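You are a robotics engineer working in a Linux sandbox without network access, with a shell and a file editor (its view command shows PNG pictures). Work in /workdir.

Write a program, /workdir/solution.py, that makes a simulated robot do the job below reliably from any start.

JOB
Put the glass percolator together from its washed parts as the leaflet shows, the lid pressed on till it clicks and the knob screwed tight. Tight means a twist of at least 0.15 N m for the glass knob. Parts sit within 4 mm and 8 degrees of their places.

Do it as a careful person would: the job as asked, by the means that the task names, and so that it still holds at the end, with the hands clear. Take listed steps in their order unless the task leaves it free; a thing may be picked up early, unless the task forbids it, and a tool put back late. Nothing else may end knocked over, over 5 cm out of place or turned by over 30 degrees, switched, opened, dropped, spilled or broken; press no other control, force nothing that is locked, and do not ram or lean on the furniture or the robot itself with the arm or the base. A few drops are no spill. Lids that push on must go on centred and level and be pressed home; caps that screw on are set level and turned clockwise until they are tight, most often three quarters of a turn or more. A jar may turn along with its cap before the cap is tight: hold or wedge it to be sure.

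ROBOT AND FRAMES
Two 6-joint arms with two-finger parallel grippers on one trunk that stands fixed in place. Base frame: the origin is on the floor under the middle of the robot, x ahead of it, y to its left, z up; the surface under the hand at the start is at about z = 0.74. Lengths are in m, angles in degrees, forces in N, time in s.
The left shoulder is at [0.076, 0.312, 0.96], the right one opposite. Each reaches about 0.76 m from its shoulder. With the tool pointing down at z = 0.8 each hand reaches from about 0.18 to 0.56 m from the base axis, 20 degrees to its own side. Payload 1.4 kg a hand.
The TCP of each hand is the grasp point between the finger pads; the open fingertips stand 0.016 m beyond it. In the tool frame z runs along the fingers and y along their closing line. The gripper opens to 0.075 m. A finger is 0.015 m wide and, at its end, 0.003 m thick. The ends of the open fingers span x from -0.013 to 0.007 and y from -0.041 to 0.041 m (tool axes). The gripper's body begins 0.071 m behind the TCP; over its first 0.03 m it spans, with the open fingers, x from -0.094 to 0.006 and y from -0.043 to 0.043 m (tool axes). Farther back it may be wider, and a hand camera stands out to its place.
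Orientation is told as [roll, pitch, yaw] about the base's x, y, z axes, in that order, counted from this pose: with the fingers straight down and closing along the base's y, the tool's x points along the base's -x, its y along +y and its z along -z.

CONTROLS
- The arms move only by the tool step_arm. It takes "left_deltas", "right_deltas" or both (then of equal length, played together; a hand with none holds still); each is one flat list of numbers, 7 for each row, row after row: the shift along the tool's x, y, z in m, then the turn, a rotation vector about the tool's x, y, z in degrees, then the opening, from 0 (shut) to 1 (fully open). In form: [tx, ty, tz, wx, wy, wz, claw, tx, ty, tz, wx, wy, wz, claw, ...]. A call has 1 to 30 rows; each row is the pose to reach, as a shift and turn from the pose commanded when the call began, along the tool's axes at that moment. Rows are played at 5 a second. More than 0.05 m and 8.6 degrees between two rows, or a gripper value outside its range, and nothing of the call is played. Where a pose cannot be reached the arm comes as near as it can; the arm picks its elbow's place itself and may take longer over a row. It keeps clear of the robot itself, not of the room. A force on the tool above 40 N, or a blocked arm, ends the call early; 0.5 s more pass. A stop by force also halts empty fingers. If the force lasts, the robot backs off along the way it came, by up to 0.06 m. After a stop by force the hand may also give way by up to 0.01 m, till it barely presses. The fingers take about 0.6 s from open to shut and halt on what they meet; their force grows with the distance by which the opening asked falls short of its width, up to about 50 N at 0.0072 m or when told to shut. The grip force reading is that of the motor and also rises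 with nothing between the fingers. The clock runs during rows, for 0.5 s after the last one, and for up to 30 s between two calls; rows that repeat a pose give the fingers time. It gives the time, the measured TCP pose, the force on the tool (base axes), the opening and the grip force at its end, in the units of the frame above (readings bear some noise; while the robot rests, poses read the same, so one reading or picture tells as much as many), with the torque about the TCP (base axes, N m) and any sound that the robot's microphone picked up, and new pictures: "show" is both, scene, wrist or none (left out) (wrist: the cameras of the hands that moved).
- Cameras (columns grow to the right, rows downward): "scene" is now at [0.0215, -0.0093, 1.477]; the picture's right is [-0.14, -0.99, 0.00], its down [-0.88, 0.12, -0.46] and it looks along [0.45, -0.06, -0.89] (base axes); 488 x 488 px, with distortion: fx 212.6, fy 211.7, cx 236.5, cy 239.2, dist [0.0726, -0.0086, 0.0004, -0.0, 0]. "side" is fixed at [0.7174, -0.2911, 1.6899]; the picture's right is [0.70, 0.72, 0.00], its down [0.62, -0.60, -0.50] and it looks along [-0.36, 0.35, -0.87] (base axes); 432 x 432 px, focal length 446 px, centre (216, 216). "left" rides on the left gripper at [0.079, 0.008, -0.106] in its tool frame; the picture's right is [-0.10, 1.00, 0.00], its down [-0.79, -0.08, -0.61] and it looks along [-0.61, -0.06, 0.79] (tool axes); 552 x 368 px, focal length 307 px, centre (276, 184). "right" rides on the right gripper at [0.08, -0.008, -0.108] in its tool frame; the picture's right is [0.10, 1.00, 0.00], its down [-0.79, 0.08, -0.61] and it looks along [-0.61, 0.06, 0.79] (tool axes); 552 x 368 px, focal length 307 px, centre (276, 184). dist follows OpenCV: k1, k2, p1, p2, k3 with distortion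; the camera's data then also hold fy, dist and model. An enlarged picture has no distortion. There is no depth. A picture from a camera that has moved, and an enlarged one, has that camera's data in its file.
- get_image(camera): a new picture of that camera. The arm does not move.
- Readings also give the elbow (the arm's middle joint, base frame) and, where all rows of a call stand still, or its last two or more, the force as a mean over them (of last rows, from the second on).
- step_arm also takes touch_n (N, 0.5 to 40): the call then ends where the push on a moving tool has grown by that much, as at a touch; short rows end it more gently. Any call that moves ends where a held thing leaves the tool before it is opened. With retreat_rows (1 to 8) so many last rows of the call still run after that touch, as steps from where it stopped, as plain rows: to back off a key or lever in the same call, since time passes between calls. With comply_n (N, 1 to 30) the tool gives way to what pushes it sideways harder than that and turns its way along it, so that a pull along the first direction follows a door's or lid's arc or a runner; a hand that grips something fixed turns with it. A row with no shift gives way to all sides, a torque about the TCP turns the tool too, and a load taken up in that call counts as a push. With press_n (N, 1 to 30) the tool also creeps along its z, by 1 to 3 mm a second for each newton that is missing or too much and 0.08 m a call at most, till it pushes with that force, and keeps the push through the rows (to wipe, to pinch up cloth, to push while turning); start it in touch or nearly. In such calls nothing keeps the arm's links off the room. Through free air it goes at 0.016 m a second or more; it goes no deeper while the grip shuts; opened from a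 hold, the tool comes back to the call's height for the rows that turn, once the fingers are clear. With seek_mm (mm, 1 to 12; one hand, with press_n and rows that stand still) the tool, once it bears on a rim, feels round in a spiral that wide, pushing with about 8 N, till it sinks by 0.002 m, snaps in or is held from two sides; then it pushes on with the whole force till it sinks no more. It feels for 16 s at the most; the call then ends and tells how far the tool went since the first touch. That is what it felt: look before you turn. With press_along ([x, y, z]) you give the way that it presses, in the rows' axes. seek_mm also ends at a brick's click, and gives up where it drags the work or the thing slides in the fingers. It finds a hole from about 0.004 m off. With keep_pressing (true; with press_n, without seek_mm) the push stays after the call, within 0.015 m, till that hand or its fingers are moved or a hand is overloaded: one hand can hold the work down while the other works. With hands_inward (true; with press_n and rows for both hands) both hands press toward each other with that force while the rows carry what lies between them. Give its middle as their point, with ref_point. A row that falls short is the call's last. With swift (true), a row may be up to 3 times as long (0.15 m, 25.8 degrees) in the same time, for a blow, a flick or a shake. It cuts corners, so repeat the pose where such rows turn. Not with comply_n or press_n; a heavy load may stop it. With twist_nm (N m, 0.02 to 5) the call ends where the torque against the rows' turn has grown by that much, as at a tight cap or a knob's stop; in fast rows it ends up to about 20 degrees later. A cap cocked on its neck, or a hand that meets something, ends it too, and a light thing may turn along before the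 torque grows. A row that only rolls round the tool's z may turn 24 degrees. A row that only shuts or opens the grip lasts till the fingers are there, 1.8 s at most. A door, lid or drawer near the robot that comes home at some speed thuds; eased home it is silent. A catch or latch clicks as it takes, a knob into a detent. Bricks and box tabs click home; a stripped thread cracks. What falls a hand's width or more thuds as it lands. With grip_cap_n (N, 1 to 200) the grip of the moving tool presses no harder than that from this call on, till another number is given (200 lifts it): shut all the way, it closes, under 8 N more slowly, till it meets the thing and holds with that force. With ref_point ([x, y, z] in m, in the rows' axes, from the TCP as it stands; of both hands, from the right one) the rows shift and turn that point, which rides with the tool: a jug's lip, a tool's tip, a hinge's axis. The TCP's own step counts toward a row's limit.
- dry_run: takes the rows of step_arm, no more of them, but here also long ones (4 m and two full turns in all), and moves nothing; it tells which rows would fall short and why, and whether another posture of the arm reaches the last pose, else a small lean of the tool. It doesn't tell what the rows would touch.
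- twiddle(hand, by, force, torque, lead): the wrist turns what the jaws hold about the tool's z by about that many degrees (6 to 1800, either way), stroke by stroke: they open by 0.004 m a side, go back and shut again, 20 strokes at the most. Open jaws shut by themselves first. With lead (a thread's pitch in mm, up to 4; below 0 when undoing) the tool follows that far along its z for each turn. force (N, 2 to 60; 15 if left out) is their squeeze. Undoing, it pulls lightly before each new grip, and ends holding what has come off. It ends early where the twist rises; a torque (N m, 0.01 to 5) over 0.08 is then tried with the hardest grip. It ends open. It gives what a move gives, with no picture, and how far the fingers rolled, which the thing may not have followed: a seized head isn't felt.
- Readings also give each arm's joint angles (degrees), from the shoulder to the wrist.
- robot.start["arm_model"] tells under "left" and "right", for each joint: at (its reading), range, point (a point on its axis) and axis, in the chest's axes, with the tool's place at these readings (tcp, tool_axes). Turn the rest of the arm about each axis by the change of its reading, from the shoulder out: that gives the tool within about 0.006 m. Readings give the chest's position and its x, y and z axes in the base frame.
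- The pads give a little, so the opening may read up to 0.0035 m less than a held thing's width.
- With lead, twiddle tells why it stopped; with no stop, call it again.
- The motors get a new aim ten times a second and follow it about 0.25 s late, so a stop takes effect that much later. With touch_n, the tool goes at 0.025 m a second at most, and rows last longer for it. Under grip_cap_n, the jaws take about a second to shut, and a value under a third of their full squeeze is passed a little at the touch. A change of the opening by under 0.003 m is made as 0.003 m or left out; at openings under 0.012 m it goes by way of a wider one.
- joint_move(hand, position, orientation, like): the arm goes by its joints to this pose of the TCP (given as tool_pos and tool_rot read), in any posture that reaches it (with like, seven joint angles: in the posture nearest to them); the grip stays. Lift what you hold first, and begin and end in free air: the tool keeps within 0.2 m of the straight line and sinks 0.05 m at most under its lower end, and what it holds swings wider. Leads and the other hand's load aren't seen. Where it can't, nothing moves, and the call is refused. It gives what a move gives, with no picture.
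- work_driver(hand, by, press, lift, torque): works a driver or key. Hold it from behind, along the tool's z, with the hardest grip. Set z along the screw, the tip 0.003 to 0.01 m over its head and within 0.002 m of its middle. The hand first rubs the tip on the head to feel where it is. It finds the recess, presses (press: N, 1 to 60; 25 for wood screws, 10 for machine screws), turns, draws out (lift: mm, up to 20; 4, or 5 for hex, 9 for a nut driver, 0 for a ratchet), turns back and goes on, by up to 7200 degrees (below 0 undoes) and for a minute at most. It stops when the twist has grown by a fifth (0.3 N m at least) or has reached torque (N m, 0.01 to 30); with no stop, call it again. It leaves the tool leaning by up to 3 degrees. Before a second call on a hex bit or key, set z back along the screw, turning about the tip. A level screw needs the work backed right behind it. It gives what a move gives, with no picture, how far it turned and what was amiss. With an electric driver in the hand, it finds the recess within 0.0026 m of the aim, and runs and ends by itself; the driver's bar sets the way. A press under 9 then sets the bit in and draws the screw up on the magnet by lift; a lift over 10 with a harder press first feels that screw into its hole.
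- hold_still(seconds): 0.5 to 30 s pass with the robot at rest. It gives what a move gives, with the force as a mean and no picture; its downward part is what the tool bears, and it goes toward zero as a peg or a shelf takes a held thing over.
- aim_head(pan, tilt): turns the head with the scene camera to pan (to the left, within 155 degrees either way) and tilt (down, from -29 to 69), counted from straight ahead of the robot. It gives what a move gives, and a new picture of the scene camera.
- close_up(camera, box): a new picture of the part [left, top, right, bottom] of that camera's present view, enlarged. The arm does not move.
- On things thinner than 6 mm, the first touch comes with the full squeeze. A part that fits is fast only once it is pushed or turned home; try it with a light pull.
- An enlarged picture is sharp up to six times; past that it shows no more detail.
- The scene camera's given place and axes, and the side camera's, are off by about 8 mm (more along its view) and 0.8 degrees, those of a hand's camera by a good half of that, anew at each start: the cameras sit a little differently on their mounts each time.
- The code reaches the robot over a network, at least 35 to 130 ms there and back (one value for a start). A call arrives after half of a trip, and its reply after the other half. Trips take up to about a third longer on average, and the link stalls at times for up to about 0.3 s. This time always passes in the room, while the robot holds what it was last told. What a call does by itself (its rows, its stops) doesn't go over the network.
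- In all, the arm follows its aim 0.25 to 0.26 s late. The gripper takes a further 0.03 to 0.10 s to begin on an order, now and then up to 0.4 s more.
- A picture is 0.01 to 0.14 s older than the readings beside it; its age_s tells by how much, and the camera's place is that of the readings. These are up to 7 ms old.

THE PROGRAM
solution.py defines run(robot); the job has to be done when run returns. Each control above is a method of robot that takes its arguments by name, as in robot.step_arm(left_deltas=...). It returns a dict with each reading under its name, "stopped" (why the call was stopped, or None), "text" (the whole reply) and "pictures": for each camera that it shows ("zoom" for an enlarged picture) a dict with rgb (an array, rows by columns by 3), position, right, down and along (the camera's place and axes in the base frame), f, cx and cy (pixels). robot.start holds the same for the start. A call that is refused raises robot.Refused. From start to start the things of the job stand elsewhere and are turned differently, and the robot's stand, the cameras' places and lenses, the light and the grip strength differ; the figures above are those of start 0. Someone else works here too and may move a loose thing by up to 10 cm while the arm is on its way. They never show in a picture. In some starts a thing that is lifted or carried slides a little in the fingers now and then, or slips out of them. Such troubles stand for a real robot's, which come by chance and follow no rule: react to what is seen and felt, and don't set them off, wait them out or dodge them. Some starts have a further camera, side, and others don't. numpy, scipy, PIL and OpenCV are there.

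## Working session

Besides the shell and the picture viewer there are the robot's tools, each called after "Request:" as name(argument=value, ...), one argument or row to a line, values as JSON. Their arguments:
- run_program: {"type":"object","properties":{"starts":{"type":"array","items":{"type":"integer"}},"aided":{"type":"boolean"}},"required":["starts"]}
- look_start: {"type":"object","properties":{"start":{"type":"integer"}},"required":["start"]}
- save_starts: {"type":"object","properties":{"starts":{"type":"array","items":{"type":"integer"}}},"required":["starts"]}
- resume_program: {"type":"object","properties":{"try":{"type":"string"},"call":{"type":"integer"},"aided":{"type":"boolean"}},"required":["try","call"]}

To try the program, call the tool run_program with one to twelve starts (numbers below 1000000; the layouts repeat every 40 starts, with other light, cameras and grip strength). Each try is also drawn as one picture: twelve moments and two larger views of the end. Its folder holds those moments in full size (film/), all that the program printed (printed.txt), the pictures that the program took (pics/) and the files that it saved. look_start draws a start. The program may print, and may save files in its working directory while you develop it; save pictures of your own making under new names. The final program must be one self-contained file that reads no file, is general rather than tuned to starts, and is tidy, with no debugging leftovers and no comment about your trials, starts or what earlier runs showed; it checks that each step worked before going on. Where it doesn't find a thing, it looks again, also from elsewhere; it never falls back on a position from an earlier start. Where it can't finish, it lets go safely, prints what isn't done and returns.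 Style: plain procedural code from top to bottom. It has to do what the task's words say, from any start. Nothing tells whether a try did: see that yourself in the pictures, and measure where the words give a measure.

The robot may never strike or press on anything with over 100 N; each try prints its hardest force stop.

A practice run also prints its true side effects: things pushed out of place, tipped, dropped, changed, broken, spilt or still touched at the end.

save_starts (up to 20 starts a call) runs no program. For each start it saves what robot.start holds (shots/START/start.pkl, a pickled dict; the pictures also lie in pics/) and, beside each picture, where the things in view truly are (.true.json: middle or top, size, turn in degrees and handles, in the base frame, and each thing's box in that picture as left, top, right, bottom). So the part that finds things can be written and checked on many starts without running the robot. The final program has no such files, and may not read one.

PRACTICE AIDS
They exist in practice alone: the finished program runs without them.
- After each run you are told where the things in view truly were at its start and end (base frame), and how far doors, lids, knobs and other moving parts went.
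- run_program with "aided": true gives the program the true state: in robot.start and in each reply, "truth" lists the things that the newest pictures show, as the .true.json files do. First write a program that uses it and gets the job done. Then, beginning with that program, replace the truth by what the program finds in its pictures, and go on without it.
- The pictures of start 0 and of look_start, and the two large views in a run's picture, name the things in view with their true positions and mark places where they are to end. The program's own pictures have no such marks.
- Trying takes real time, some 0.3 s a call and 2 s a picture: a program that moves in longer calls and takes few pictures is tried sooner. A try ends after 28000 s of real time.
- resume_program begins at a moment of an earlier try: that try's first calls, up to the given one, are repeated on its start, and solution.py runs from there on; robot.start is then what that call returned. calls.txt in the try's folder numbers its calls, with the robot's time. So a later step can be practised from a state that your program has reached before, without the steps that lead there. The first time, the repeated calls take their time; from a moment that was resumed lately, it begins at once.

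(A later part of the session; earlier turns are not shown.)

View /workdir/tmp/a.png

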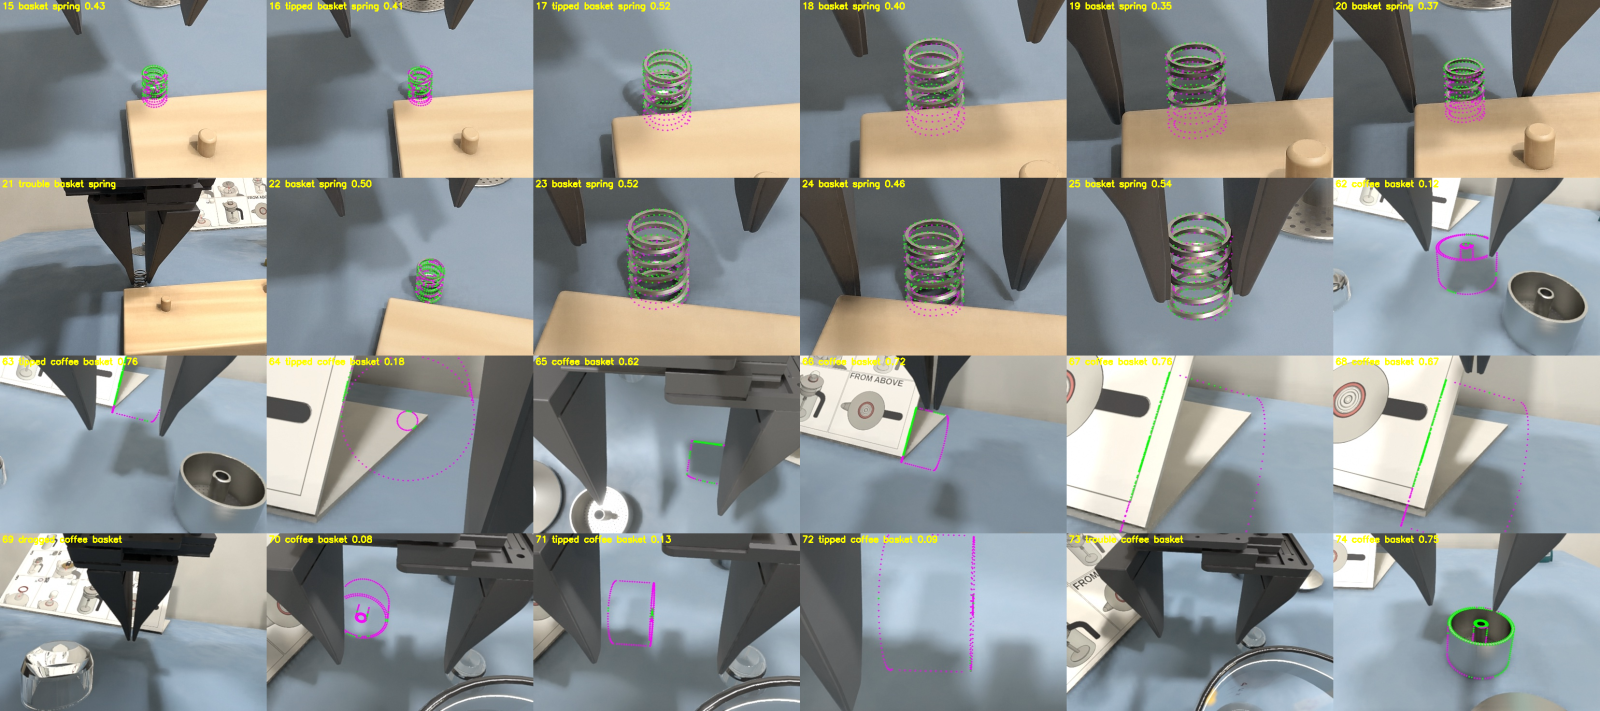

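```bash
cd /workdir; cat src/d_vision.py src/e_eye.py
```

```text
# ---------------------------------------------------------------- edge models in pictures

def prepare(shot, camera=None):
    """A picture with its gradients. The camera's frame is the picture's own unless one is given."""
    rgb = shot["rgb"].astype(np.float32)
    red, green, blue = np.moveaxis(rgb, 2, 0)
    lab = cv2.GaussianBlur(np.dstack([rgb.mean(2), (red - blue) * 0.6, (red + blue - 2 * green) * 0.35]), (0, 0), 0.8)
    gx, gy = cv2.Sobel(lab, -1, 1, 0, scale=0.125), cv2.Sobel(lab, -1, 0, 1, scale=0.125)
    return {"rgb": shot["rgb"], "lab": lab, "gx": gx, "gy": gy, "free": np.ones(lab.shape[:2], bool),
            "grain": float(np.median(np.sqrt((gx[::3, ::3] ** 2 + gy[::3, ::3] ** 2).sum(2)))),
            "camera": camera_of(shot) if camera is None else camera,
            "f": shot["f"], "centre": np.array([shot["cx"], shot["cy"]]) - 0.5}


def camera_of(shot):
    return frame(Rotation.from_matrix(np.c_[shot["right"], shot["down"], shot["along"]]).as_matrix(), shot["position"])


def project(pic, points):
    x = (points - pic["camera"][:3, 3]) @ pic["camera"][:3, :3]
    return pic["centre"] + pic["f"] * x[..., :2] / np.maximum(x[..., 2:], 1e-3), x[..., 2]


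def ray(pic, uv):
    x = (np.asarray(uv, float) - pic["centre"]) / pic["f"]
    return np.concatenate([x, np.ones_like(x[..., :1])], -1) @ pic["camera"][:3, :3].T


def onto_plane(pic, uv, z):
    eye, way = pic["camera"][:3, 3], ray(pic, uv)
    return eye + way * (z - eye[2]) / np.minimum(way[..., 2:], -1e-3)


def edge_offsets(pic, uv, normal, span):
    """For each point the offset along its normal to the best edge nearby, and that edge's strength (0 to 1)."""
    s = np.arange(-np.ceil(span) - 1, np.ceil(span) + 1.01, 0.5 if span < 8 else 1.0)
    tangent = np.c_[-normal[:, 1], normal[:, 0]]
    across, sideways = 0, 0
    for shift in (-1.5, 0, 1.5):
        xy = ((uv + shift * tangent)[:, None] + s[:, None] * normal[:, None]).astype(np.float32)
        gx, gy = (cv2.remap(pic[k], xy, None, cv2.INTER_LINEAR) for k in ("gx", "gy"))
        across = across + (gx * normal[:, :1, None] + gy * normal[:, 1:, None]) / 3
        sideways = sideways + (gx * tangent[:, :1, None] + gy * tangent[:, 1:, None]) / 3
    g = np.linalg.norm(across, axis=2)
    clean = np.maximum(g ** 2 - 6 * (sideways ** 2).sum(2), 0)
    strength = (clean / (g ** 2 + (1.5 * pic["grain"] + 0.8) ** 2))[:, 1:-1]
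    peak = (g[:, 1:-1] >= g[:, :-2]) & (g[:, 1:-1] > g[:, 2:])
    merit = peak * strength * g[:, 1:-1] ** 0.3 * np.exp(-(s[1:-1] / span) ** 2 * 1.5)
    k, i = merit.argmax(1), np.arange(len(uv))
    a, b, c = g[i, k], g[i, k + 1], g[i, k + 2]
    fine = np.clip(0.5 * (a - c) / np.minimum(a - 2 * b + c, -1e-6), -0.5, 0.5)
    return s[k + 1] + fine * (s[1] - s[0]), np.where(merit[i, k] > 0, strength[i, k], 0)


NEAR, FAR, UNDER = 1, -1, 2


def circle(r, z, half=0, bulge=0.0):
    """A round edge, its near or far half, or one that shows only from under the part. With a bulge it is the outline
    of a rounded edge of that radius round this circle: the outer outline, or below zero the inner one."""
    a = np.linspace(0, 2 * np.pi, 8 * int(4.5 + r / 5), endpoint=False)
    return np.column_stack(np.broadcast_arrays(r * np.cos(a), r * np.sin(a), z, -np.sin(a), np.cos(a), 0, bulge, half))


def flanks(r, low, high):
    """The two outlines of a cylinder."""
    z = np.linspace(low, high, 7 + 2 * int((high - low) / 8))[1:-1]
    return np.vstack([np.column_stack(np.broadcast_arrays(0, 0, z, 0, 0, 1, side, 0)) for side in (r, -r)])


def wire(points, radius):
    """The two outlines of a bent wire."""
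    along = unit(np.gradient(points, axis=0))
    return np.vstack([np.column_stack([points, along, np.full(len(points), side), np.zeros(len(points))])
                      for side in (radius, -radius)])


def coil(r, turns, heights, radius):
    t = np.linspace(turns[0], turns[-1], 180)
    return wire(np.c_[r * np.cos(2 * np.pi * t), r * np.sin(2 * np.pi * t), np.interp(t, turns, heights)], radius)


def model(profile, *edges):
    """Edges, and the profile (r, z, r, z, ...) of a solid of revolution just inside them that hides what is behind."""
    e = np.vstack(edges)
    return {"at": e[:, :3] / 1000, "along": e[:, 3:6], "bulge": e[:, 6] / 1000, "half": e[:, 7],
            "profile": np.reshape(profile, (-1, 2)) / 1000}


MODELS = {
    POT: model([45.6, 106, 45.6, 116], circle(44.61, 132), circle(41.89, 131.2), circle(45.83, 117.9, NEAR),
               circle(45.83, 104.6, NEAR), circle(44.11, 117.7, FAR), circle(44.11, 103.7, FAR), flanks(44.96, 8, 100)),
    STEM: model([0, 0.3, 27.5, 0.3, 27.5, 3.6, 7, 13, 3.6, 13, 3.6, 55.6, 7.2, 55.6, 7.2, 57, 3.6, 57,
                 3.6, 140.2, 2, 141.9, 0, 141.9],
                circle(27.9, 3.9, FAR), circle(27.9, 4.25, NEAR), flanks(3.88, 16, 54), flanks(3.88, 60, 139),
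                circle(3.88, 140.45), circle(2.19, 142.1), circle(7.52, 57.3)),
    SPRING: model([], coil(5.82, [0, 0.72, 5.3, 6.02], [0.8, 0.85, 17.35, 17.4], 0.63)),
    COLLAR: model([4.8, 0.3, 9.3, 0.3, 9.3, 8.6, 5.6, 8.6, 4.8, 0.3],
                  circle(8.86, 8.11, FAR, 1.02), circle(8.86, 1.02, NEAR, 1.02), flanks(9.88, 1, 8),
                  circle(5.43, 9.1, NEAR), circle(4.58, 7.98, FAR), circle(9.9, 8.4, NEAR),
                  circle(9.6, 0.25, UNDER), circle(5, 0.1, UNDER)),
    BASKET: model([5, 0.3, 29, 0.3, 29.5, 2, 29.5, 35.6, 28.2, 35.6, 28.2, 2, 5.9, 2, 5.9, 35.5, 5, 35.5, 5, 0.3],
                  circle(29.93, 35.9), circle(27.86, 35.9), circle(28.55, 1.38, NEAR, 1.38), flanks(29.93, 2, 34),
                  circle(6.18, 35.85), circle(4.52, 35.85), flanks(6.18, 10, 34),
                  circle(29.5, 0.25, UNDER), circle(4.52, 0, UNDER)),
    FILTER: model([7.5, 0.3, 26, 0.3, 26, 1.2, 10, 1.2, 10, 18.6, 7.5, 18.6, 7.5, 0.3],
                  circle(26.4, 1.57, FAR), circle(26.4, 1.39, NEAR), circle(9.65, 18.6, FAR, 0.71),
                  flanks(10.36, 3, 19), circle(7.03, 19.72, NEAR), circle(7.1, 19.52, FAR), circle(10.36, 1.84, NEAR),
                  circle(26.4, 0, UNDER), circle(7.05, 0, UNDER)),
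    PLATE: model([5, 0.3, 29, 0.3, 29, 1.5, 8.4, 1.5, 8.4, 13.5, 7.5, 14.5, 5, 14.5, 5, 0.3],
                 circle(29.47, 1.83), circle(6.87, 13.5, FAR, 1.96), flanks(8.83, 3, 14), circle(4.55, 14.9),
                 circle(8.17, 15, NEAR), circle(8.83, 1.83, NEAR), circle(29.47, 0, UNDER), circle(4.55, 0, UNDER)),
    LID: model([40, 0.3, 40, 7.3, 45.5, 7.3, 45.5, 9.6, 19, 17.9, 13.7, 17.9, 13.7, 31.5, 12.2, 31.5, 12.2, 15],
               circle(45.86, 9.87), circle(45.86, 7.02, NEAR), circle(14, 31.86), circle(11.85, 31.86),
               flanks(14, 20, 31), circle(14, 18.17, NEAR)),
    RING: model([16.1, 0.6, 19.4, 0.6, 19.4, 2.7, 16.1, 2.7, 16.1, 0.6], circle(19.05, 2.49, FAR, 0.85),
                circle(19.05, 0.85, NEAR, 0.85), circle(16.36, 2.54, NEAR, -0.8), circle(16.36, 0.8, FAR, -0.8)),
    KNOB: model([0, 0.3, 18.6, 0.3, 18.6, 17.4, 16.8, 22.7, 10, 27.6, 0, 27.6],
                circle(19.02, 17.62), circle(17.07, 22.98), circle(9.97, 28.03),
                circle(18.72, 0.3, NEAR, 0.3), flanks(19.02, 1, 17), circle(18.8, 0, UNDER), circle(15.4, 0, UNDER)),
}


def behind_solid(profile, points, eye):
    """Which points a solid of revolution hides from the eye (all in the solid's frame)."""
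    way = unit(eye - points)
    climb = np.where(np.abs(way[:, 2:]) < 1e-4, 1e-4, way[:, 2:])
    r0, z0 = profile[:-1].T
    dr, dz = np.diff(profile, axis=0).T
    t0, dt = (z0 - points[:, 2:]) / climb, dz / climb
    ax, ay = points[:, :1] + way[:, :1] * t0, points[:, 1:2] + way[:, 1:2] * t0
    bx, by = way[:, :1] * dt, way[:, 1:2] * dt
    a, b, c = bx * bx + by * by - dr * dr, ax * bx + ay * by - r0 * dr, ax * ax + ay * ay - r0 * r0
    root = b * b - a * c
    out = np.zeros(len(points), bool)
    for sign in (-1, 1):
        s = (-b + sign * np.sqrt(np.maximum(root, 0))) / np.where(a == 0, 1e-18, a)
        out |= ((root > 1e-9 * b * b) & (s >= 0) & (s <= 1) & (t0 + s * dt > 0.0005)).any(1)
    return out


def behind_hull(planes, points, eye, margin=0.0004):
    """Which points a convex body, given by its planes, hides from the eye."""
    here, there = points @ planes[:, :3].T + planes[:, 3] - margin, planes[:, :3] @ eye + planes[:, 3] - margin
    cut = here / np.where(here == there, 1e-12, here - there)
    enter = np.where(here > 0, np.where(there > 0, np.inf, cut), 0).max(1)
    return enter < np.where((there > 0) & (here <= 0), cut, 1).min(1)


def outline(m, pose, pic):
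    """The model's edge points in the base frame, their pixels, their normals there, and which can be seen."""
    camera = pic["camera"][:3, 3]
    eye = (camera - pose[:3, 3]) @ pose[:3, :3]
    t, bulge = m["along"], m["bulge"][:, None]
    v = eye - m["at"]
    v = v - t * (v * t).sum(1, keepdims=True)
    lean = np.minimum(np.abs(bulge) / np.linalg.norm(v, axis=1, keepdims=True), 1)
    local = m["at"] + bulge * np.sqrt(1 - lean ** 2) * np.cross(t, unit(v)) + np.abs(bulge) * lean * unit(v)
    points = carry(pose, local)
    uv, depth = project(pic, points)
    d = unit(project(pic, points + 1e-5 * t @ pose[:3, :3].T)[0] - uv + 1e-12)
    facing = np.where(m["half"] == UNDER, -eye[2], m["half"] * ((eye - m["at"]) * m["at"])[:, :2].sum(1))
    seen = (depth > 0.02) & (facing >= 0)
    seen &= ~behind_solid(m["profile"], local, eye)
    if not len(m["profile"]):
        # A bare wire: its nearer runs hide the farther ones.
        spine, near = project(pic, carry(pose, m["at"][:len(uv) // 2]))
        width = 1.25 * m["bulge"][0] * pic["f"] / near
        seen &= ~((((uv[:, None] - spine) ** 2).sum(2) < width ** 2) & (near < depth[:, None] - 0.0008)).any(1)
    return points, uv, np.c_[d[:, 1], -d[:, 0]], seen


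def in_view(pic, points, uv):
    """Which points lie in the picture and behind nothing that is known to be in the way."""
    camera = pic["camera"][:3, 3]
    seen = (uv > 2).all(1) & (uv < np.array(pic["free"].shape[::-1]) - 3).all(1)
    for planes in pic.get("hulls", ()):
        seen &= ~behind_hull(planes, points, camera)
    for profile, pose in pic.get("solids", ()):
        back = np.linalg.inv(pose)
        seen &= ~behind_solid(profile, carry(back, points), carry(back, camera))
    return seen


def fit(m, pose, pics, slack=(0.02, 0.02, 0.02, 6, 6, 0.01), prior=None, spans=(6, 5, 4, 3, 2.5, 2, 2)):
    """Pull the model's pose onto the edges in the pictures. Slack is how far it may stray from the prior along the
    base's axes and about its own. Gives the pose, the share of its edges that was found, and the covariance."""
    prior = pose if prior is None else prior
    stiff = np.diag(1 / np.square(np.r_[slack[:3], np.radians(slack[3:])]))
    stiff[3:, 3:] = prior[:3, :3] @ stiff[3:, 3:] @ prior[:3, :3].T
    score, info = 0.0, stiff
    for span in spans:
        rows, offsets, strengths, total = [], [], [], 0
        for pic in pics:
            points, uv, normal, seen = outline(m, pose, pic)
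            total += seen.sum()
            seen &= in_view(pic, points, uv)
            if seen.sum() < 8:
                continue
            points, uv, normal = points[seen], uv[seen], normal[seen]
            offset, strength = edge_offsets(pic, uv, normal, span)
            pull = np.c_[pic["f"] * normal, -((uv - pic["centre"]) * normal).sum(1)] @ pic["camera"][:3, :3].T
            pull /= project(pic, points)[1][:, None]
            rows.append(np.c_[pull, np.cross(points - pose[:3, 3], pull)])
            offsets.append(offset)
            strengths.append(strength)
        if not rows:
            return pose, 0.0, np.linalg.inv(stiff)
        rows, offsets, strengths = np.vstack(rows), np.concatenate(offsets), np.concatenate(strengths)
        off = np.r_[pose[:3, 3] - prior[:3, 3], turn_of(pose[:3, :3] @ prior[:3, :3].T)]
        step = np.zeros(6)
        for width in np.geomspace(span * 0.6, 0.45 + 0.1 * span, 5):
            weight = 0.5 * strengths / (1 + ((offsets - rows @ step) / width) ** 2) ** 2
            info = rows.T @ (rows * weight[:, None]) + stiff
            step = np.linalg.solve(info, rows.T @ (weight * offsets) - stiff @ off)
        score = np.sum(strengths / (1 + (offsets - rows @ step) ** 4)) / max(len(rows), 0.3 * total)
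        pose = frame(turn(step[3:]) @ pose[:3, :3], pose[:3, 3] + step[:3])
    return pose, score, np.linalg.inv(info)


def polish(m, found, pics, slack, prior):
    """Fit again from poses that look much alike, to get out of a fit to the wrong one of two close edges."""
    pivot = m["at"].mean(0)
    radius = np.linalg.norm(m["at"] - pivot, axis=1).mean()
    for _ in range(3):
        pose = found[0]
        middle = carry(pose, pivot)
        line = middle - pics[0]["camera"][:3, 3]
        pixel = np.linalg.norm(line) / pics[0]["f"]
        across = unit(np.cross(line, pose[:3, 2]))
        guesses = []
        for sign in (-1, 1):
            rot = turn(across * sign * min(4 * pixel / radius, np.radians(slack[3])))
            guesses += [frame(rot @ pose[:3, :3], middle + rot @ (pose[:3, 3] - middle)),
                        shifted(pose, line * sign * 3 * pixel / radius), shifted(pose, pose[:3, 2] * sign * 5 * pixel)]
        best = max((fit(m, guess, pics, slack, prior, (4, 3, 2, 2)) for guess in guesses), key=lambda x: x[1])
        if best[1] < found[1] + 0.02:
            break
        found = best
    return found


def edge_field(pic, blur):
    """How strong the edges are, by doubled direction, as two channels."""
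    if ("field", blur) not in pic:
        gx, gy = pic["gx"], pic["gy"]
        xx, yy, xy = ((a * b).sum(2) for a, b in ((gx, gx), (gy, gy), (gx, gy)))
        field = np.dstack([xx - yy, 2 * xy]) / (xx + yy + (2 * pic["grain"] + 1) ** 2)[..., None]
        pic["field", blur] = cv2.GaussianBlur(field * pic["free"][..., None], (0, 0), blur)
    return pic["field", blur]


def slide(m, pose, pic, window, blur=1.6, count=3):
    """Slide the model's outline over the picture by up to so many pixels: the best shifts, with their scores."""
    _, uv, normal, seen = outline(m, pose, pic)
    seen &= (uv > -window).all(1) & (uv < np.array(pic["free"].shape[::-1]) + window).all(1)
    if seen.sum() < 8:
        return []
    uv, normal = np.rint(uv[seen]).astype(int), normal[seen]
    low, high = uv.min(0), uv.max(0)
    stamp = np.zeros((high[1] - low[1] + 1, high[0] - low[0] + 1, 2), np.float32)
    doubled = np.c_[normal[:, 0] ** 2 - normal[:, 1] ** 2, 2 * normal.prod(1)]
    np.add.at(stamp, (uv[:, 1] - low[1], uv[:, 0] - low[0]), doubled)
    shift = np.float32([[1, 0, window - low[0]], [0, 1, window - low[1]]])
    size = stamp.shape[1] + 2 * window, stamp.shape[0] + 2 * window
    area = cv2.warpAffine(edge_field(pic, blur), shift, size, flags=cv2.INTER_NEAREST)
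    match = cv2.matchTemplate(area, stamp, cv2.TM_CCORR) / len(uv)
    v, u = np.nonzero(match >= cv2.dilate(match, np.ones((7, 7))))
    return [(match[v[k], u[k]], np.array([u[k], v[k]]) - window) for k in np.argsort(-match[v, u])[:count]]


def locate(m, poses, pic, aside=0.03, deep=0.02, tries=4, tilt=6.0, spin=0.01):
    """Search across and along the line of sight round each of the expected poses, then fit the best finds."""
    eye, found = pic["camera"][:3, 3], []
    for pose in poses:
        middle = carry(pose, m["at"].mean(0))
        z = project(pic, middle)[1]
        size = np.ptp(m["at"], axis=0).max() * pic["f"] / z
        for dz in np.linspace(-deep, deep, 1 + 2 * int(deep / z * size / 7 + 0.6)) if deep / z * size > 2.8 else [0]:
            guess = shifted(pose, (middle - eye) * dz / z)
            for score, shift in slide(m, guess, pic, int(np.clip(aside * pic["f"] / z, 2, 250))):
                found.append((score, shifted(guess, pic["camera"][:3, :2] @ shift * (z + dz) / pic["f"])))
    found.sort(key=lambda x: -x[0])
    slack = (0.01, 0.01, 0.01, tilt, tilt, spin)
    fits = [(fit(m, guess, [pic], slack), guess) for _, guess in found[:tries]]
    best, guess = max(fits, key=lambda x: x[0][1], default=((poses[0], 0.0, None), None))
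    if best[1] < 0.15:
        return best
    return polish(m, best, [pic], slack, frame(swing(best[0][:3, 2], guess[:3, 2]) @ best[0][:3, :3], best[0][:3, 3]))


# One finger's corners (x, distance from its pad, z in mm): its outline as its camera sees it, and its two bodies.
FINGER_OUTLINE = np.array([[-45.5, 1.64, -29.1], [-9.2, -0.22, 13.06], [4.39, 0.18, 15.85], [4.39, 2.85, 15.04],
                           [4.64, 7.59, -12.16], [4.88, 24.15, -52.24]])
FINGER_WAIST = [[4.6, 0.5, -12.2], [4.6, 7.6, -12.2], [-31, 0.9, -12.2], [-31, 7.6, -12.2]]
FINGER_BODIES = (FINGER_WAIST + [[4.4, 0, 15.9], [4.4, 2.9, 15.1], [-10, 0, 14], [-10, 2.9, 14]],
                 FINGER_WAIST + [[5, 3, -64], [5, 25, -52], [6, 25, -64], [-73, 2.5, -64], [-73, 25, -64]])
RAILS = [[x, y, z] for x in (-94, 7) for y in (-62, 62) for z in (-62.5, -90)]


def both_fingers(corners, gap):
    return [(np.array(corners) + [0, gap * 500, 0]) * [1, side, 1] for side in (1, -1)]


def hand_bodies(gap):
    """The corners of the convex bodies that make up the hand, in the tool's frame."""
    fingers = [finger for body in FINGER_BODIES for finger in both_fingers(body, gap)]
    return [np.array(corners) / 1000 for corners in [RAILS] + fingers]


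def hand_picture(shot, arm):
    """A hand camera's picture, with the hand's own shape and the robot's platform marked as being in the way."""
    pic = prepare(shot, tool_pose(arm) @ arm["mount"])
    bodies = [carry(tool_pose(arm), corners) for corners in hand_bodies(arm["opening"])]
    pic["hulls"] = [ConvexHull(corners).equations for corners in bodies + [carry(arm["drift"], box_corners(PLATFORM))]]
    hand = np.zeros(pic["free"].shape, np.uint8)
    for corners in bodies:
        cv2.fillConvexPoly(hand, cv2.convexHull(np.rint(project(pic, corners)[0]).astype(np.int32)), 1)
    pic["free"] = cv2.dilate(hand, np.ones((7, 7))) == 0
    return pic


# ---------------------------------------------------------------- seeing with the hands

def snap(arm, points, margin):
    """An enlarged picture from the hand's camera that takes in these points and so much round them."""
    lens, size, tool = arm["lens"], arm["lens"]["size"], tool_pose(arm)
    uv, depth = project(dict(lens, camera=tool @ arm["mount"]), points)
    pad = margin * lens["f"] / max(depth.min(), 0.05)
    low, high = np.clip(uv.min(0) - pad, 0, size), np.clip(uv.max(0) + pad, 0, size)
    half = size * np.clip(((high - low) / size).max(), 0.17, 0.99) / 2
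    middle = np.clip((low + high) / 2, half, size - half)
    reply = arm["robot"].close_up(camera=arm["hand"], box=np.r_[middle - half, middle + half].tolist())
    return hand_picture(reply["pictures"]["zoom"], arm)


def finger_model(gap):
    edges = []
    for corners in both_fingers(FINGER_OUTLINE, gap):
        for a, b in zip(corners, corners[1:]):
            points = np.linspace(a, b, int(np.linalg.norm(b - a) ** 0.7) + 3)[1:-1]
            edges.append(np.c_[points, np.tile(np.r_[unit(b - a), 0, 0], (len(points), 1))])
    return model([0, 0, 0, 0], *edges)


def find_mount(arm):
    """Find where the camera truly sits on the hand from the outlines of the fingers. Gives how well they fit."""
    mounts = []
    for gap in (0.025, 0.06):
        set_gap(arm, gap)
        fingers, tool = finger_model(arm["opening"]), tool_pose(arm)
        pic = snap(arm, carry(tool, fingers["at"]), 0.01)
        pic["hulls"], pic["free"][:] = (), True
        pose = locate(fingers, [tool], pic, 0.012, 0.01, 8, tilt=0.4)[0]
        pose, score, _ = fit(fingers, pose, [pic], (0.004, 0.004, 0.004, 0.3, 0.3, 0.3), tool, (3, 2, 2))
        mounts.append((score, np.linalg.inv(pose) @ pic["camera"]))
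    score, mount = max(mounts, key=lambda x: x[0])
    if score > 0.4:
        arm["mount"] = mount
    return score


def error_effect(arm, q, at):
    """How each of the arm's errors shifts a point that rides with the tool (mm) and tilts it (degrees)."""
    _, axes, points = forward(arm, q)
    effect = jacobian(np.vstack([axes, np.eye(3)[:2]]), np.vstack([points, arm["base"], arm["base"]]), at)
    return np.c_[np.vstack([1000 * effect[:3], np.degrees(effect[3:5])]), np.eye(5, 3)]


def believe(arm, error, doubt):
    rot = turn(np.radians(np.r_[error[6:8], 0]))
    arm["error"], arm["doubt"] = error, doubt
    arm["drift"] = frame(rot, arm["base"] - rot @ arm["base"] + error[8:] / 1000)


def correct(arm, effect, miss, noise):
    """One step of a Kalman filter on the arm's errors. A miss that is far too large is left out."""
    spread = effect @ arm["doubt"] @ effect.T + noise
    use = np.abs(miss) < 3.5 * np.sqrt(np.diag(spread))
    use[:2] = use[:2].all()
    gain = arm["doubt"] @ effect[use].T @ np.linalg.inv(spread[use][:, use])
    believe(arm, arm["error"] + gain @ miss[use], arm["doubt"] - gain @ effect[use] @ arm["doubt"])


def ready_arm(arm):
    """What is known before the arm has seen anything: it sags, and its hand is turned more than it is shifted."""
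    shot = arm["robot"].start["pictures"][arm["hand"]]
    arm["lens"] = {"f": shot["f"], "centre": np.array([shot["cx"], shot["cy"]]),
                   "size": np.array(shot["rgb"].shape[1::-1], float)}
    arm["mount"] = np.linalg.inv(tool_pose(arm)) @ camera_of(shot)
    arm["error"][7] = -1.0
    arm["doubt"] = np.diag(np.square([0.7, 0.3, 0.3, 2.0, 1.3, 2.0, 0.25, 0.5, 25, 25, 15]))
    at = np.r_[arm["base"][:2] * 0.7 + [0.36, 0], 0.8]
    effect = error_effect(arm, inverse(arm, frame(attitude(0, -20), at))[0], at)[:3]
    correct(arm, effect, [0, 0, -3.7] - effect @ arm["error"], np.diag(np.square([16, 16, 4])))
    arm["at first"] = arm["error"], arm["doubt"]


def distrust(arm):
    """A thing is not where the hand looked. It may have been moved, or so may one that the arm has learnt from."""
    error, doubt = arm["at first"]
    believe(arm, (arm["error"] + error) / 2, doubt)


def unsure(arm, at):
    """How far aside from a known point of the table the hand may truly be."""
    effect = error_effect(arm, joints(arm), at)[:2]
    return 0.012 + 2.3 * np.sqrt(np.linalg.eigvalsh(effect @ arm["doubt"] @ effect.T).max()) / 1000


def learn(arm, seen, cov, known, within=3):
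    """Correct the arm's errors by a thing that is known to stand upright there, within so many mm.
    Gives its pose as seen after that."""
    in_tool = np.linalg.inv(tool_pose(arm)) @ seen
    miss = np.r_[1000 * (known - seen[:3, 3]), np.degrees(np.cross(seen[:3, 2], UP)[:2])]
    scale = np.r_[1000, 1000, 1000, np.degrees([1, 1])]
    noise = 4 * cov[:5, :5] * np.outer(scale, scale) + np.diag(np.square([within, within, 0.8, 0.35, 0.35]))
    arm["doubt"] = arm["doubt"] + np.diag(np.square([0, 0, 0, 0.08, 0.08, 0.08, 0, 0, 0.4, 0.4, 0.2]))
    correct(arm, error_effect(arm, joints(arm), seen[:3, 3]), miss, noise)
    return tool_pose(arm) @ in_tool
```

```bash
cd /workdir; cat src/c_plan.py src/j_route.py
```

```text
# ---------------------------------------------------------------- keeping clear

# Balls (x, y, z, radius in mm, tool frame) that fill one finger, y counted from its pad, and the hand.
FINGER_BALLS = np.array([[-10, 2, 12, 4], [-3, 2, 12, 4], [3, 2, 12, 4], [0, 4, 0, 7], [-10, 4, 0, 7], [-19, 4, 0, 7],
                         [-3, 7, -18, 10], [-18, 7, -18, 10], [-33, 7, -18, 10], [-8, 11, -42, 14], [-32, 11, -42, 14],
                         [-56, 11, -42, 14], [-82, 12, -55, 13]]) / 1000
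HAND_BALLS = np.array([[x, y, -82, 25] for x in (-73, -44, -15) for y in (-25, 25)]
                      + [[-44, 0, -120, 35], [-44, 0, -160, 35]]
                      + [[10, 0, -110, 12], [45, 0, -110, 12], [83, 0, -116, 22]]) / 1000
PLATFORM = np.array([[-0.2, -0.43, 0.798], [0.155, 0.43, 0.848]])
BOARD = np.array([[-0.085, -0.032, 0], [0.085, 0.032, 0.014]])
BLOCKS = 0.05


def body_balls(arm, q, gap, held=None):
    """Centres and radii of the balls that fill the hand, what it holds, and the arm from the elbow on."""
    pose, _, points = forward(arm, q)
    finger = FINGER_BALLS + [0, gap / 2, 0, 0]
    own = np.vstack([finger, finger * [1, -1, 1, 1], HAND_BALLS] + ([] if held is None else [held]))
    wrist, elbow, bend = carry(pose, np.array([[-0.044, 0, -0.165]]))[..., 0, :], points[..., 2, :], points[..., 3, :]
    links = [wrist + (points[..., 4, :] - wrist) * share for share in (0, 0.9, 1.8)]
    links += [bend + (elbow - bend) * share for share in (0, 0.25, 0.5, 0.75)]
    centres = np.concatenate([carry(pose, own[:, :3]), np.stack(links, -2)], -2)
    return centres, np.r_[own[:, 3], np.full(len(links), 0.04)]


def part_balls(name, pose):
    """Balls that fill a part at this pose."""
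    radius, height = SIZE[name]
    size = min(height / 2, radius, 0.008)
    rim = [[*(level(a)[:2] * (radius - size)), size, size] for a in range(0, 360, 30)]
    balls = np.array(rim + [[0, 0, z, size] for z in np.arange(size, height, 0.015)])
    return np.c_[carry(pose, balls[:, :3]), balls[:, 3]]


def pot_axis(world, height=0.0):
    """The point on the pot's axis at that height above its foot."""
    return world["parts"][POT][:3, 3] + UP * height


def posts(world, skip=()):
    """What stands on the table, as upright cylinders: x, y, radius and the height of the top."""
    out = [[0.0, 0.0, 0.0, 0.0]]
    for name, pose in world["parts"].items():
        radius, height = SIZE[name]
        if name in skip:
            continue
        if name == POT:
            top = 0.181 if KNOB in world["stack"] else 0.158 if LID in world["stack"] else 0.147
            out += [[*pose[:2, 3], radius, pose[2, 3] + 0.142], [*pose[:2, 3], 0.02, pose[2, 3] + top]]
        elif name == STEM and pose[2, 2] > 0.9:
            out += [[*pose[:2, 3], 0.008, pose[2, 3] + height], [*pose[:2, 3], radius, pose[2, 3] + 0.015]]
        else:
            ends = carry(pose, np.outer(np.linspace(0, height, 5), UP))[0 if pose[2, 2] < 0.9 else 4:]
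            out += [[x, y, radius, z + radius * np.hypot(*pose[:2, 2])] for x, y, z in ends]
    if POT in world["parts"]:
        pot = world["parts"][POT]
        for x, radius, top in ((0.06, 0.012, 0.122), (0.082, 0.014, 0.122), (-0.06, 0.014, 0.135)):
            out.append([*carry(pot, np.array([x, 0, 0]))[:2], radius, TABLE + top])
    return np.array(out)


def box_corners(box):
    return box[np.indices((2, 2, 2)).reshape(3, -1).T, np.arange(3)]


def box_distance(points, low, high):
    beyond = np.maximum(low - points, points - high)
    return np.linalg.norm(np.maximum(beyond, 0), axis=-1) + np.minimum(beyond.max(-1), 0)


def post_distance(points, stand):
    aside = np.linalg.norm(points[..., None, :2] - stand[:, :2], axis=-1) - stand[:, 2]
    above = points[..., None, 2] - stand[:, 3]
    return (np.hypot(np.maximum(aside, 0), np.maximum(above, 0)) + np.minimum(np.maximum(aside, above), 0)).min(-1)


def clearance(world, arm, q, gap, held=None, skip=(), mind_other=False):
    """For each set of joint angles the least distance to the things on the table and to the robot itself."""
    centres, radii = body_balls(arm, q, gap, held)
    other, own = arm["other"], carry(np.linalg.inv(arm["drift"]), centres)
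    trunk = np.array([[0, 0, 0.05, 1.6], [*arm["base"][:2], 0.047, 1.01], [*other["base"][:2], 0.05, 1.25]])
    room = np.minimum(post_distance(own, trunk), box_distance(own, *PLATFORM)) - world["margin"]
    room = np.minimum(room, post_distance(centres, posts(world, skip)))
    for pose, low, high in world["boxes"]:
        room = np.minimum(room, box_distance(carry(np.linalg.inv(pose), centres), low, high))
    # The table is no hindrance to the fingers and what they hold.
    counts = 2 * len(FINGER_BALLS), len(HAND_BALLS), 0 if held is None else len(held), 7
    excused = np.repeat([0.04, 0, 0.04, 0], counts)
    room = np.minimum(room, centres[..., 2] - TABLE + excused)
    if world["board"] is not None:
        on_board = any(world["parts"][name][2, 3] > TABLE + 0.01 for name in skip if name in world["parts"])
        above = box_distance(carry(np.linalg.inv(world["board"]), centres), *BOARD)
        room = np.minimum(room, above + excused * on_board)
    if mind_other:
        far, far_radii = (x[2 * len(FINGER_BALLS) - 1:] for x in body_balls(other, joints(other), other["gap"]))
        room = np.minimum(room, (np.linalg.norm(centres[..., None, :] - far, axis=-1) - far_radii - 0.02).min(-1))
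    return (room - radii).min(-1)


def crowding(room):
    """The cost of having only so much room."""
    return np.where(room > -0.004, (np.maximum(0.02 - room, 0) / 0.008) ** 2, np.inf)


def load(arm):
    return None if arm["held"] is None else part_balls(arm["held"], arm["grasp"])


def raised(arm, q, heights, reaches):
    """Postures above this one: at each height, and drawn in to each reach."""
    pose = forward(arm, q)[0]
    out = pose[:2, 3] - arm["base"][:2]
    goals = [frame(pose[:3, :3], np.r_[arm["base"][:2] + out * min(1, limit / np.hypot(*out)), max(z, pose[2, 3])])
             for z in heights for limit in reaches]
    return inverse(arm, np.array(goals), q)[0]


def travel(world, arm, goal, gap=None, skip=()):
    """Move to these joint angles by the shortest of some ways that keeps clear of everything."""
    gap = arm["gap"] if gap is None else gap
    width = arm["opening"] if arm["held"] else max(gap, arm["opening"])
    start = joints(arm)
    heights, reaches = (0.82, 0.87, 0.92, 0.97, 1.02, 1.06), (0.8, 0.42, 0.3)
    ups, downs = raised(arm, start, heights, reaches), raised(arm, goal, heights, reaches)
    ways = [[start, start, goal, goal]] + [[start, a, b, goal] for a, b in zip(ups, downs)]
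    ways += [[start, a, goal, goal] for a in ups] + [[start, start, b, goal] for b in downs]
    ways = np.array(ways)
    samples = np.concatenate([np.linspace(ways[:, k], ways[:, k + 1], n) for k, n in enumerate((8, 24, 8))])
    tips = forward(arm, samples)[0][..., :3, 3]
    length = np.linalg.norm(np.diff(tips, axis=0), axis=-1).sum(0)
    best, best_cost = None, np.inf
    for k in np.argsort(length):
        if length[k] > best_cost:
            break
        room = clearance(world, arm, samples[:, k], width, load(arm), skip, True)
        ends = [room[i] + 0.25 * np.linalg.norm(tips[:, k] - tips[i, k], axis=1) for i in (0, -1)]
        lack = np.maximum(np.minimum(np.minimum(*ends), 0.035) - room, 0).max()
        if length[k] + 40 * lack < best_cost:
            best, best_cost, best_lack = ways[k], length[k] + 40 * lack, lack
    if best_lack > 0.025:
        raise Trouble("there is no clear way for the %s arm" % arm["hand"])
    glide(arm, best[1:], gap)


def park(world, arm):
    """Fold the arm away to its own side, out of the head camera's view."""
    side = 1 if arm["hand"] == "left" else -1
    goal = frame(attitude(75 * side, 0), np.r_[(arm["base"] + 0.2 * level(75 * side))[:2], 0.99])
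    q = inverse(arm, goal)[0]
    if np.abs(q - joints(arm)).max() > 8:
        travel(world, arm, q)



# ---------------------------------------------------------------- which hand takes a part where

PLACE_PITCHES = np.array([-10.0, -16, -22, -28, -34, -40])
PITCHES = np.r_[-46, PLACE_PITCHES[::-1], 0, 10, 20, 28, 36]


def slant_cost(pitch):
    return np.abs(pitch + 22) / 14 + np.maximum(-34 - pitch, 0) / 8


def retry_cost(world, arm, yaws, pitches):
    """The cost of coming at a part in a way that has failed before."""
    return sum(1.5 * np.exp(-((yaws - yaw) / 20) ** 2 - ((pitches - pitch) / 20) ** 2)
               for hand, yaw, pitch in world["failed"] if hand == arm["hand"])


def grip_costs(world, arm, name, at, pitches, yaws=None, stands=True):
    """For a part at each of these points: the hand's yaw at each pitch (the best, unless it is given), and its cost."""
    yaws = heading(at - arm["base"])[:, None] + YAWS if yaws is None else yaws[:, None]
    goals = grip_pose(name, at[:, None, None], yaws[:, None], pitches[:, None])
    cost = postures(world, arm, goals, stand_off(name, at)[:, None, None], wide_gap(name, stands), (name,))[1]
    if name == RING and world["board"] is not None:
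        x, y, _ = np.moveaxis(np.abs(carry(np.linalg.inv(world["board"]), carry(goals, PAD[None])[..., 0, :])), -1, 0)
        cost += 6 * np.maximum(1 - (np.hypot(x - BLOCKS, np.maximum(y - 0.028, 0)) / RING_WALL) ** 2, 0) ** 2
    cost += retry_cost(world, arm, yaws[:, None], pitches[:, None])
    return np.take_along_axis(yaws, cost.argmin(2), 1), cost.min(2)


def room_on_table(world, name, spots):
    """How far each of these points on the table is from everything but the part itself."""
    stand = posts(world, (name,))
    room = (np.linalg.norm(spots[:, None, :2] - stand[:, :2], axis=2) - stand[:, 2]).min(1)
    if world["board"] is not None:
        room = np.minimum(room, box_distance(carry(np.linalg.inv(world["board"]), spots), *BOARD))
    for pose, low, high in world["boxes"]:
        room = np.minimum(room, box_distance(carry(np.linalg.inv(pose), spots), low, high) - 0.03)
    return room


def place_costs(world, name):
    costs = {hand: np.array([best_place(world, arm, name, pitch)[1] + slant_cost(pitch) for pitch in PLACE_PITCHES])
             for hand, arm in world["arms"].items()}
    if min(cost.min() for cost in costs.values()) == np.inf:
        raise Trouble("no hand reaches the pot")
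    return costs


def rate_spots(world, name, near):
    """The free places on the table, and for each the cost of taking the part there and on from there into the pot."""
    spots = world["spots"][room_on_table(world, name, world["spots"]) > SIZE[name][0] + 0.03]
    places = place_costs(world, name)
    onward = np.full(len(spots), np.inf)
    for hand, arm in world["arms"].items():
        best = np.argsort(places[hand] + 0.01 * slant_cost(PLACE_PITCHES))[:2] if places[hand].min() < np.inf else [2]
        cost = grip_costs(world, arm, name, spots, PLACE_PITCHES[best])[1]
        onward = np.minimum(onward, (cost + np.minimum(places[hand][best], 12)).min(1))
    if onward.min(initial=np.inf) == np.inf:
        raise Trouble("there is no room to set the %s down" % name)
    return spots[onward < np.inf], (onward + 1.5 * np.linalg.norm(spots - near, axis=1))[onward < np.inf]


def best_spot(world, arm, name, pitch, spots, onward):
    """The cost of setting the part down at the best of these places,
    and that place with the hand's yaw and pitch there."""
    yaws, cost = (x[:, 0] for x in grip_costs(world, arm, name, spots, np.array([pitch])))
    k = (cost + onward).argmin()
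    return cost[k] + onward[k], (spots[k], yaws[k], pitch)


def moves_standing(world, name):
    """The ways to take a standing part: into the pot or, where that is awkward, first to a better place."""
    at, places = world["parts"][name][:3, 3], place_costs(world, name)
    takes = [(arm, *(x[0] for x in grip_costs(world, arm, name, at[None], PITCHES))) for arm in world["arms"].values()]
    moves = [(cost[PITCHES == pitch][0] + onward, arm, yaws[PITCHES == pitch][0], pitch, None)
             for arm, yaws, cost in takes for pitch, onward in zip(PLACE_PITCHES, places[arm["hand"]])]
    if min(move[0] for move in moves) > 2.5:
        spots, onward = rate_spots(world, name, at)
        for arm, yaws, cost in takes:
            # Once the ring lies on the bare table, only the very fingertips get hold of it.
            cost = cost + slant_cost(PITCHES) + (2.5 if name == RING else 1)
            for k in np.argsort(cost)[:min(2, np.isfinite(cost).sum())]:
                value, goal = best_spot(world, arm, name, PITCHES[k], spots, onward)
                moves.append((cost[k] + value, arm, yaws[k], PITCHES[k], goal))
    return moves


def tipped_grips(world, name, poses):
    """The ways to grip a tipped part at each of these poses. Gives for each way the arm, its yaws and their costs
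    at each pitch, the pitches at which the part is then to be set down, and the cost of its being still askew there."""
    at, tops = np.array([foot(name, pose) for pose in poses]), heading(poses[:, :3, 2])
    tilt = angle_between(poses[0, :3, 2], UP)
    flat = tilt > 170
    for arm in world["arms"].values():
        for way in (1,) if flat else (1, -1):
            yaws, cost = grip_costs(world, arm, name, at, PITCHES, None if flat else tops + 90 - 90 * way, False)
            for sign in (1, -1) if flat or name in (SPRING, COLLAR) else (way,):
                wanted = PITCHES - sign * (tilt - 90 * flat)
                pitches = np.clip(wanted, PITCHES[0], PITCHES[-1])
                askew = np.abs(wanted - pitches) / TIPPED[name][3]
                yield arm, yaws, cost, pitches, np.where(askew < 1, 4 * askew, np.inf)


def moves_tipped(world, name):
    """The ways to take a part that has tipped over: to turn it up, or first to lay it so that this can be done."""
    pose, moves = world["parts"][name], []
    spots, onward = rate_spots(world, name, foot(name, pose))
    takes = list(tipped_grips(world, name, pose[None]))
    for arm, (yaws,), (cost,), pitches, askew in takes:
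        for k in np.argsort(cost + askew)[:min(2, np.isfinite(cost + askew).sum())]:
            value, goal = best_spot(world, arm, name, pitches[k], spots, onward)
            moves.append((cost[k] + askew[k] + value, arm, yaws[k], PITCHES[k], goal))
    if min((move[0] for move in moves), default=np.inf) < 12:
        return moves
    spots, turns = np.repeat(spots[::len(spots) // 20 + 1], 12, 0), np.arange(0, 360, 30)
    turns = np.resize(turns, len(spots))
    top, tilt = heading(pose[:3, 2]), angle_between(pose[:3, 2], UP)
    laid = np.array([resting(name, spot, top + by, tilt) for spot, by in zip(spots, turns)])
    onward = 8 + np.min([(cost + askew).min(1) for _, _, cost, _, askew in tipped_grips(world, name, laid)], 0)
    at = np.array([foot(name, each) for each in laid])
    for arm, (yaws,), (cost,), _, _ in takes:
        for k in np.argsort(cost + slant_cost(PITCHES))[:min(1, np.isfinite(cost).sum())]:
            value = onward + grip_costs(world, arm, name, at, PITCHES[[k]], yaws[k] + turns, False)[1][:, 0]
            j = value.argmin()
            moves.append((cost[k] + value[j], arm, yaws[k], PITCHES[k], (spots[j], yaws[k] + turns[j], PITCHES[k])))
    return moves


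def summit(name, pose):
    """The point on top of the part, above its heart."""
    return np.r_[carry(pose, heart(name))[:2], pose[2, 3] - lowest(name, -pose[:3, :3])]


def on_edge(name, pose):
    return name == RING and not standing(pose)


def drag_plan(world, name):
    """The best way to slide the part toward the middle of the table: the arm, the tool's turn, the point of the
    shut fingertips that bears on the part, and the shift."""
    pose, plans = world["parts"][name], []
    top = summit(name, pose)
    shifts = np.vstack([length * level(np.arange(0, 360, 15)) for length in (0.04, 0.06, 0.085)])
    ways = top * [1, 1, 0] + UP * TABLE + np.linspace(0, shifts, 8)
    room = room_on_table(world, name, ways.reshape(-1, 3)).reshape(8, -1)
    gain = np.hypot(*(top - [0.4, 0, 0])[:2]) - np.hypot(*(top + shifts - [0.4, 0, 0]).T[:2])
    worth = 80 * gain - crowding(room[2:].min(0) - min(SIZE[name][0], room[0, 0]))
    worth += 12 * (unit(shifts) @ pose[:3, 2]) ** 2 * on_edge(name, pose)
    shifts, worth = shifts[np.argsort(-worth)[:6]], np.sort(worth)[::-1][:6]
    corners = np.vstack(both_fingers(FINGER_BODIES[0][4:], 0)) / 1000
    for arm in world["arms"].values():
        bearing = heading(top - arm["base"])
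        for lean in (-35, -20, 0, 30, 40, 46, 52, 58):
            rots = turn(level(bearing - 90) * np.radians(lean)) @ attitude(bearing + YAWS, 0)
            weights = np.exp(-rots[:, 2] @ corners.T / 0.001)
            tips = weights @ corners / weights.sum(1, keepdims=True)
            goals = frame(rots, top - (rots @ tips[..., None])[..., 0])
            ends = shifted(goals, np.vstack([0 * UP, shifts])[:, None])
            cost = postures(world, arm, ends, 0.04 * UP, 0.0, (name,))[1]
            rails = carry(goals, np.array(RAILS) / 1000)[..., 2].min(1) - TABLE
            cost = cost[0] + cost[1:] + crowding(rails) - worth[:, None] + retry_cost(world, arm, bearing + YAWS, -lean)
            k, j = np.unravel_index(cost.argmin(), cost.shape)
            plans.append((cost[k, j], arm, rots[j], tips[j], shifts[k], (arm["hand"], bearing + YAWS[j], -lean)))
    best = min(plans, key=lambda x: x[0])
    if best[0] == np.inf or worth[0] < 0:
        if name in world["rough"]:
            world["not at"].append((name, pose[:3, 3]))
        raise Trouble("no hand can take the %s where it is" % name)
    world["failed"].append(best[5])
    note("route", name, drag=best[0], left=best[1]["hand"] == "left", how=np.array(best[5][1:]), shift=best[4])
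    return best[1:5]


def slide_along(arm, rot, tip, top, shift):
    """Slide a part with the fingertips pressed lightly on its top. Gives how far it went."""
    settle(arm, tip, top + 0.005 * UP, 0.002, 0.004)
    reach(arm, frame(rot, top - 0.003 * UP - rot @ tip), pace=0.3, free=False)
    press(arm, tip, 4)
    start = tool_pose(arm)
    shove(arm, shifted(start, np.linspace(0 * UP, shift, 16)[1:]), tip, 5)
    press(arm, tip, 0)
    return (carry(tool_pose(arm), tip) - carry(start, tip)) * [1, 1, 0]


def topple(arm, rot, tip, top, way):
    """Push over a ring that stands on its edge, with the fingertips against its top. Gives how far its middle went."""
    for ahead, height in ((-0.016, 0.008), (-0.016, -0.009), (0.02, -0.009)):
        reach(arm, frame(rot, top + ahead * way + height * UP - rot @ tip), pace=0.3, free=ahead < 0)
    return way * SIZE[RING][0]


def drag(world, name):
    """Bring a part that no hand can take to where one can, with the shut fingertips."""
    arm, rot, tip, shift = drag_plan(world, name)
    before = world["parts"][name]
    park(world, arm["other"])
    above = frame(rot, summit(name, before) + 0.04 * UP - rot @ tip)
    points = carry(before, MODELS[name]["at"][::9])
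    travel(world, arm, vantage(world, arm, [above], points, unsure(arm, before[:3, 3]) / 2, 0.002), 0.002)
    pose = sight(world, arm, name)
    if on_edge(name, pose) != on_edge(name, before):
        return
    for height in (0.02, 0.008):
        reach(arm, frame(rot, summit(name, pose) + height * UP - rot @ tip), pace=0.5)
        pose = sight_again(arm, name, pose)
    top = summit(name, pose)
    if on_edge(name, pose):
        way = unit(pose[:3, 2] * [1, 1, 0]) * np.sign(pose[:3, 2] @ shift)
        world["parts"][name] = upright(np.r_[(top + topple(arm, rot, tip, top, way))[:2], TABLE])
    else:
        world["parts"][name] = shifted(pose, slide_along(arm, rot, tip, top, shift))
    note("dragged", name)
    world["rough"].add(name)
    rise(arm, 0.04, pace=0.5)


def route(world, name):
    """The next move for a part on the table: the arm, its yaw and pitch to take it with, and where it goes.
    That is None for the pot; else it is a point on the table, with the hand's yaw and pitch there.
    Gives None where no hand can take the part."""
    if on_edge(name, world["parts"][name]):
        return None
    tipped = name in TIPPED and not standing(world["parts"][name])
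    moves = moves_tipped(world, name) if tipped else moves_standing(world, name)
    best = min(moves, key=lambda x: x[0], default=[np.inf])
    if best[0] == np.inf:
        return None
    note("route", name, cost=best[0], left=best[1]["hand"] == "left", yaw=best[2], pitch=best[3], goal=np.r_[best[4][0], best[4][1:]] if best[4] else 0)
    return best[1:]
```

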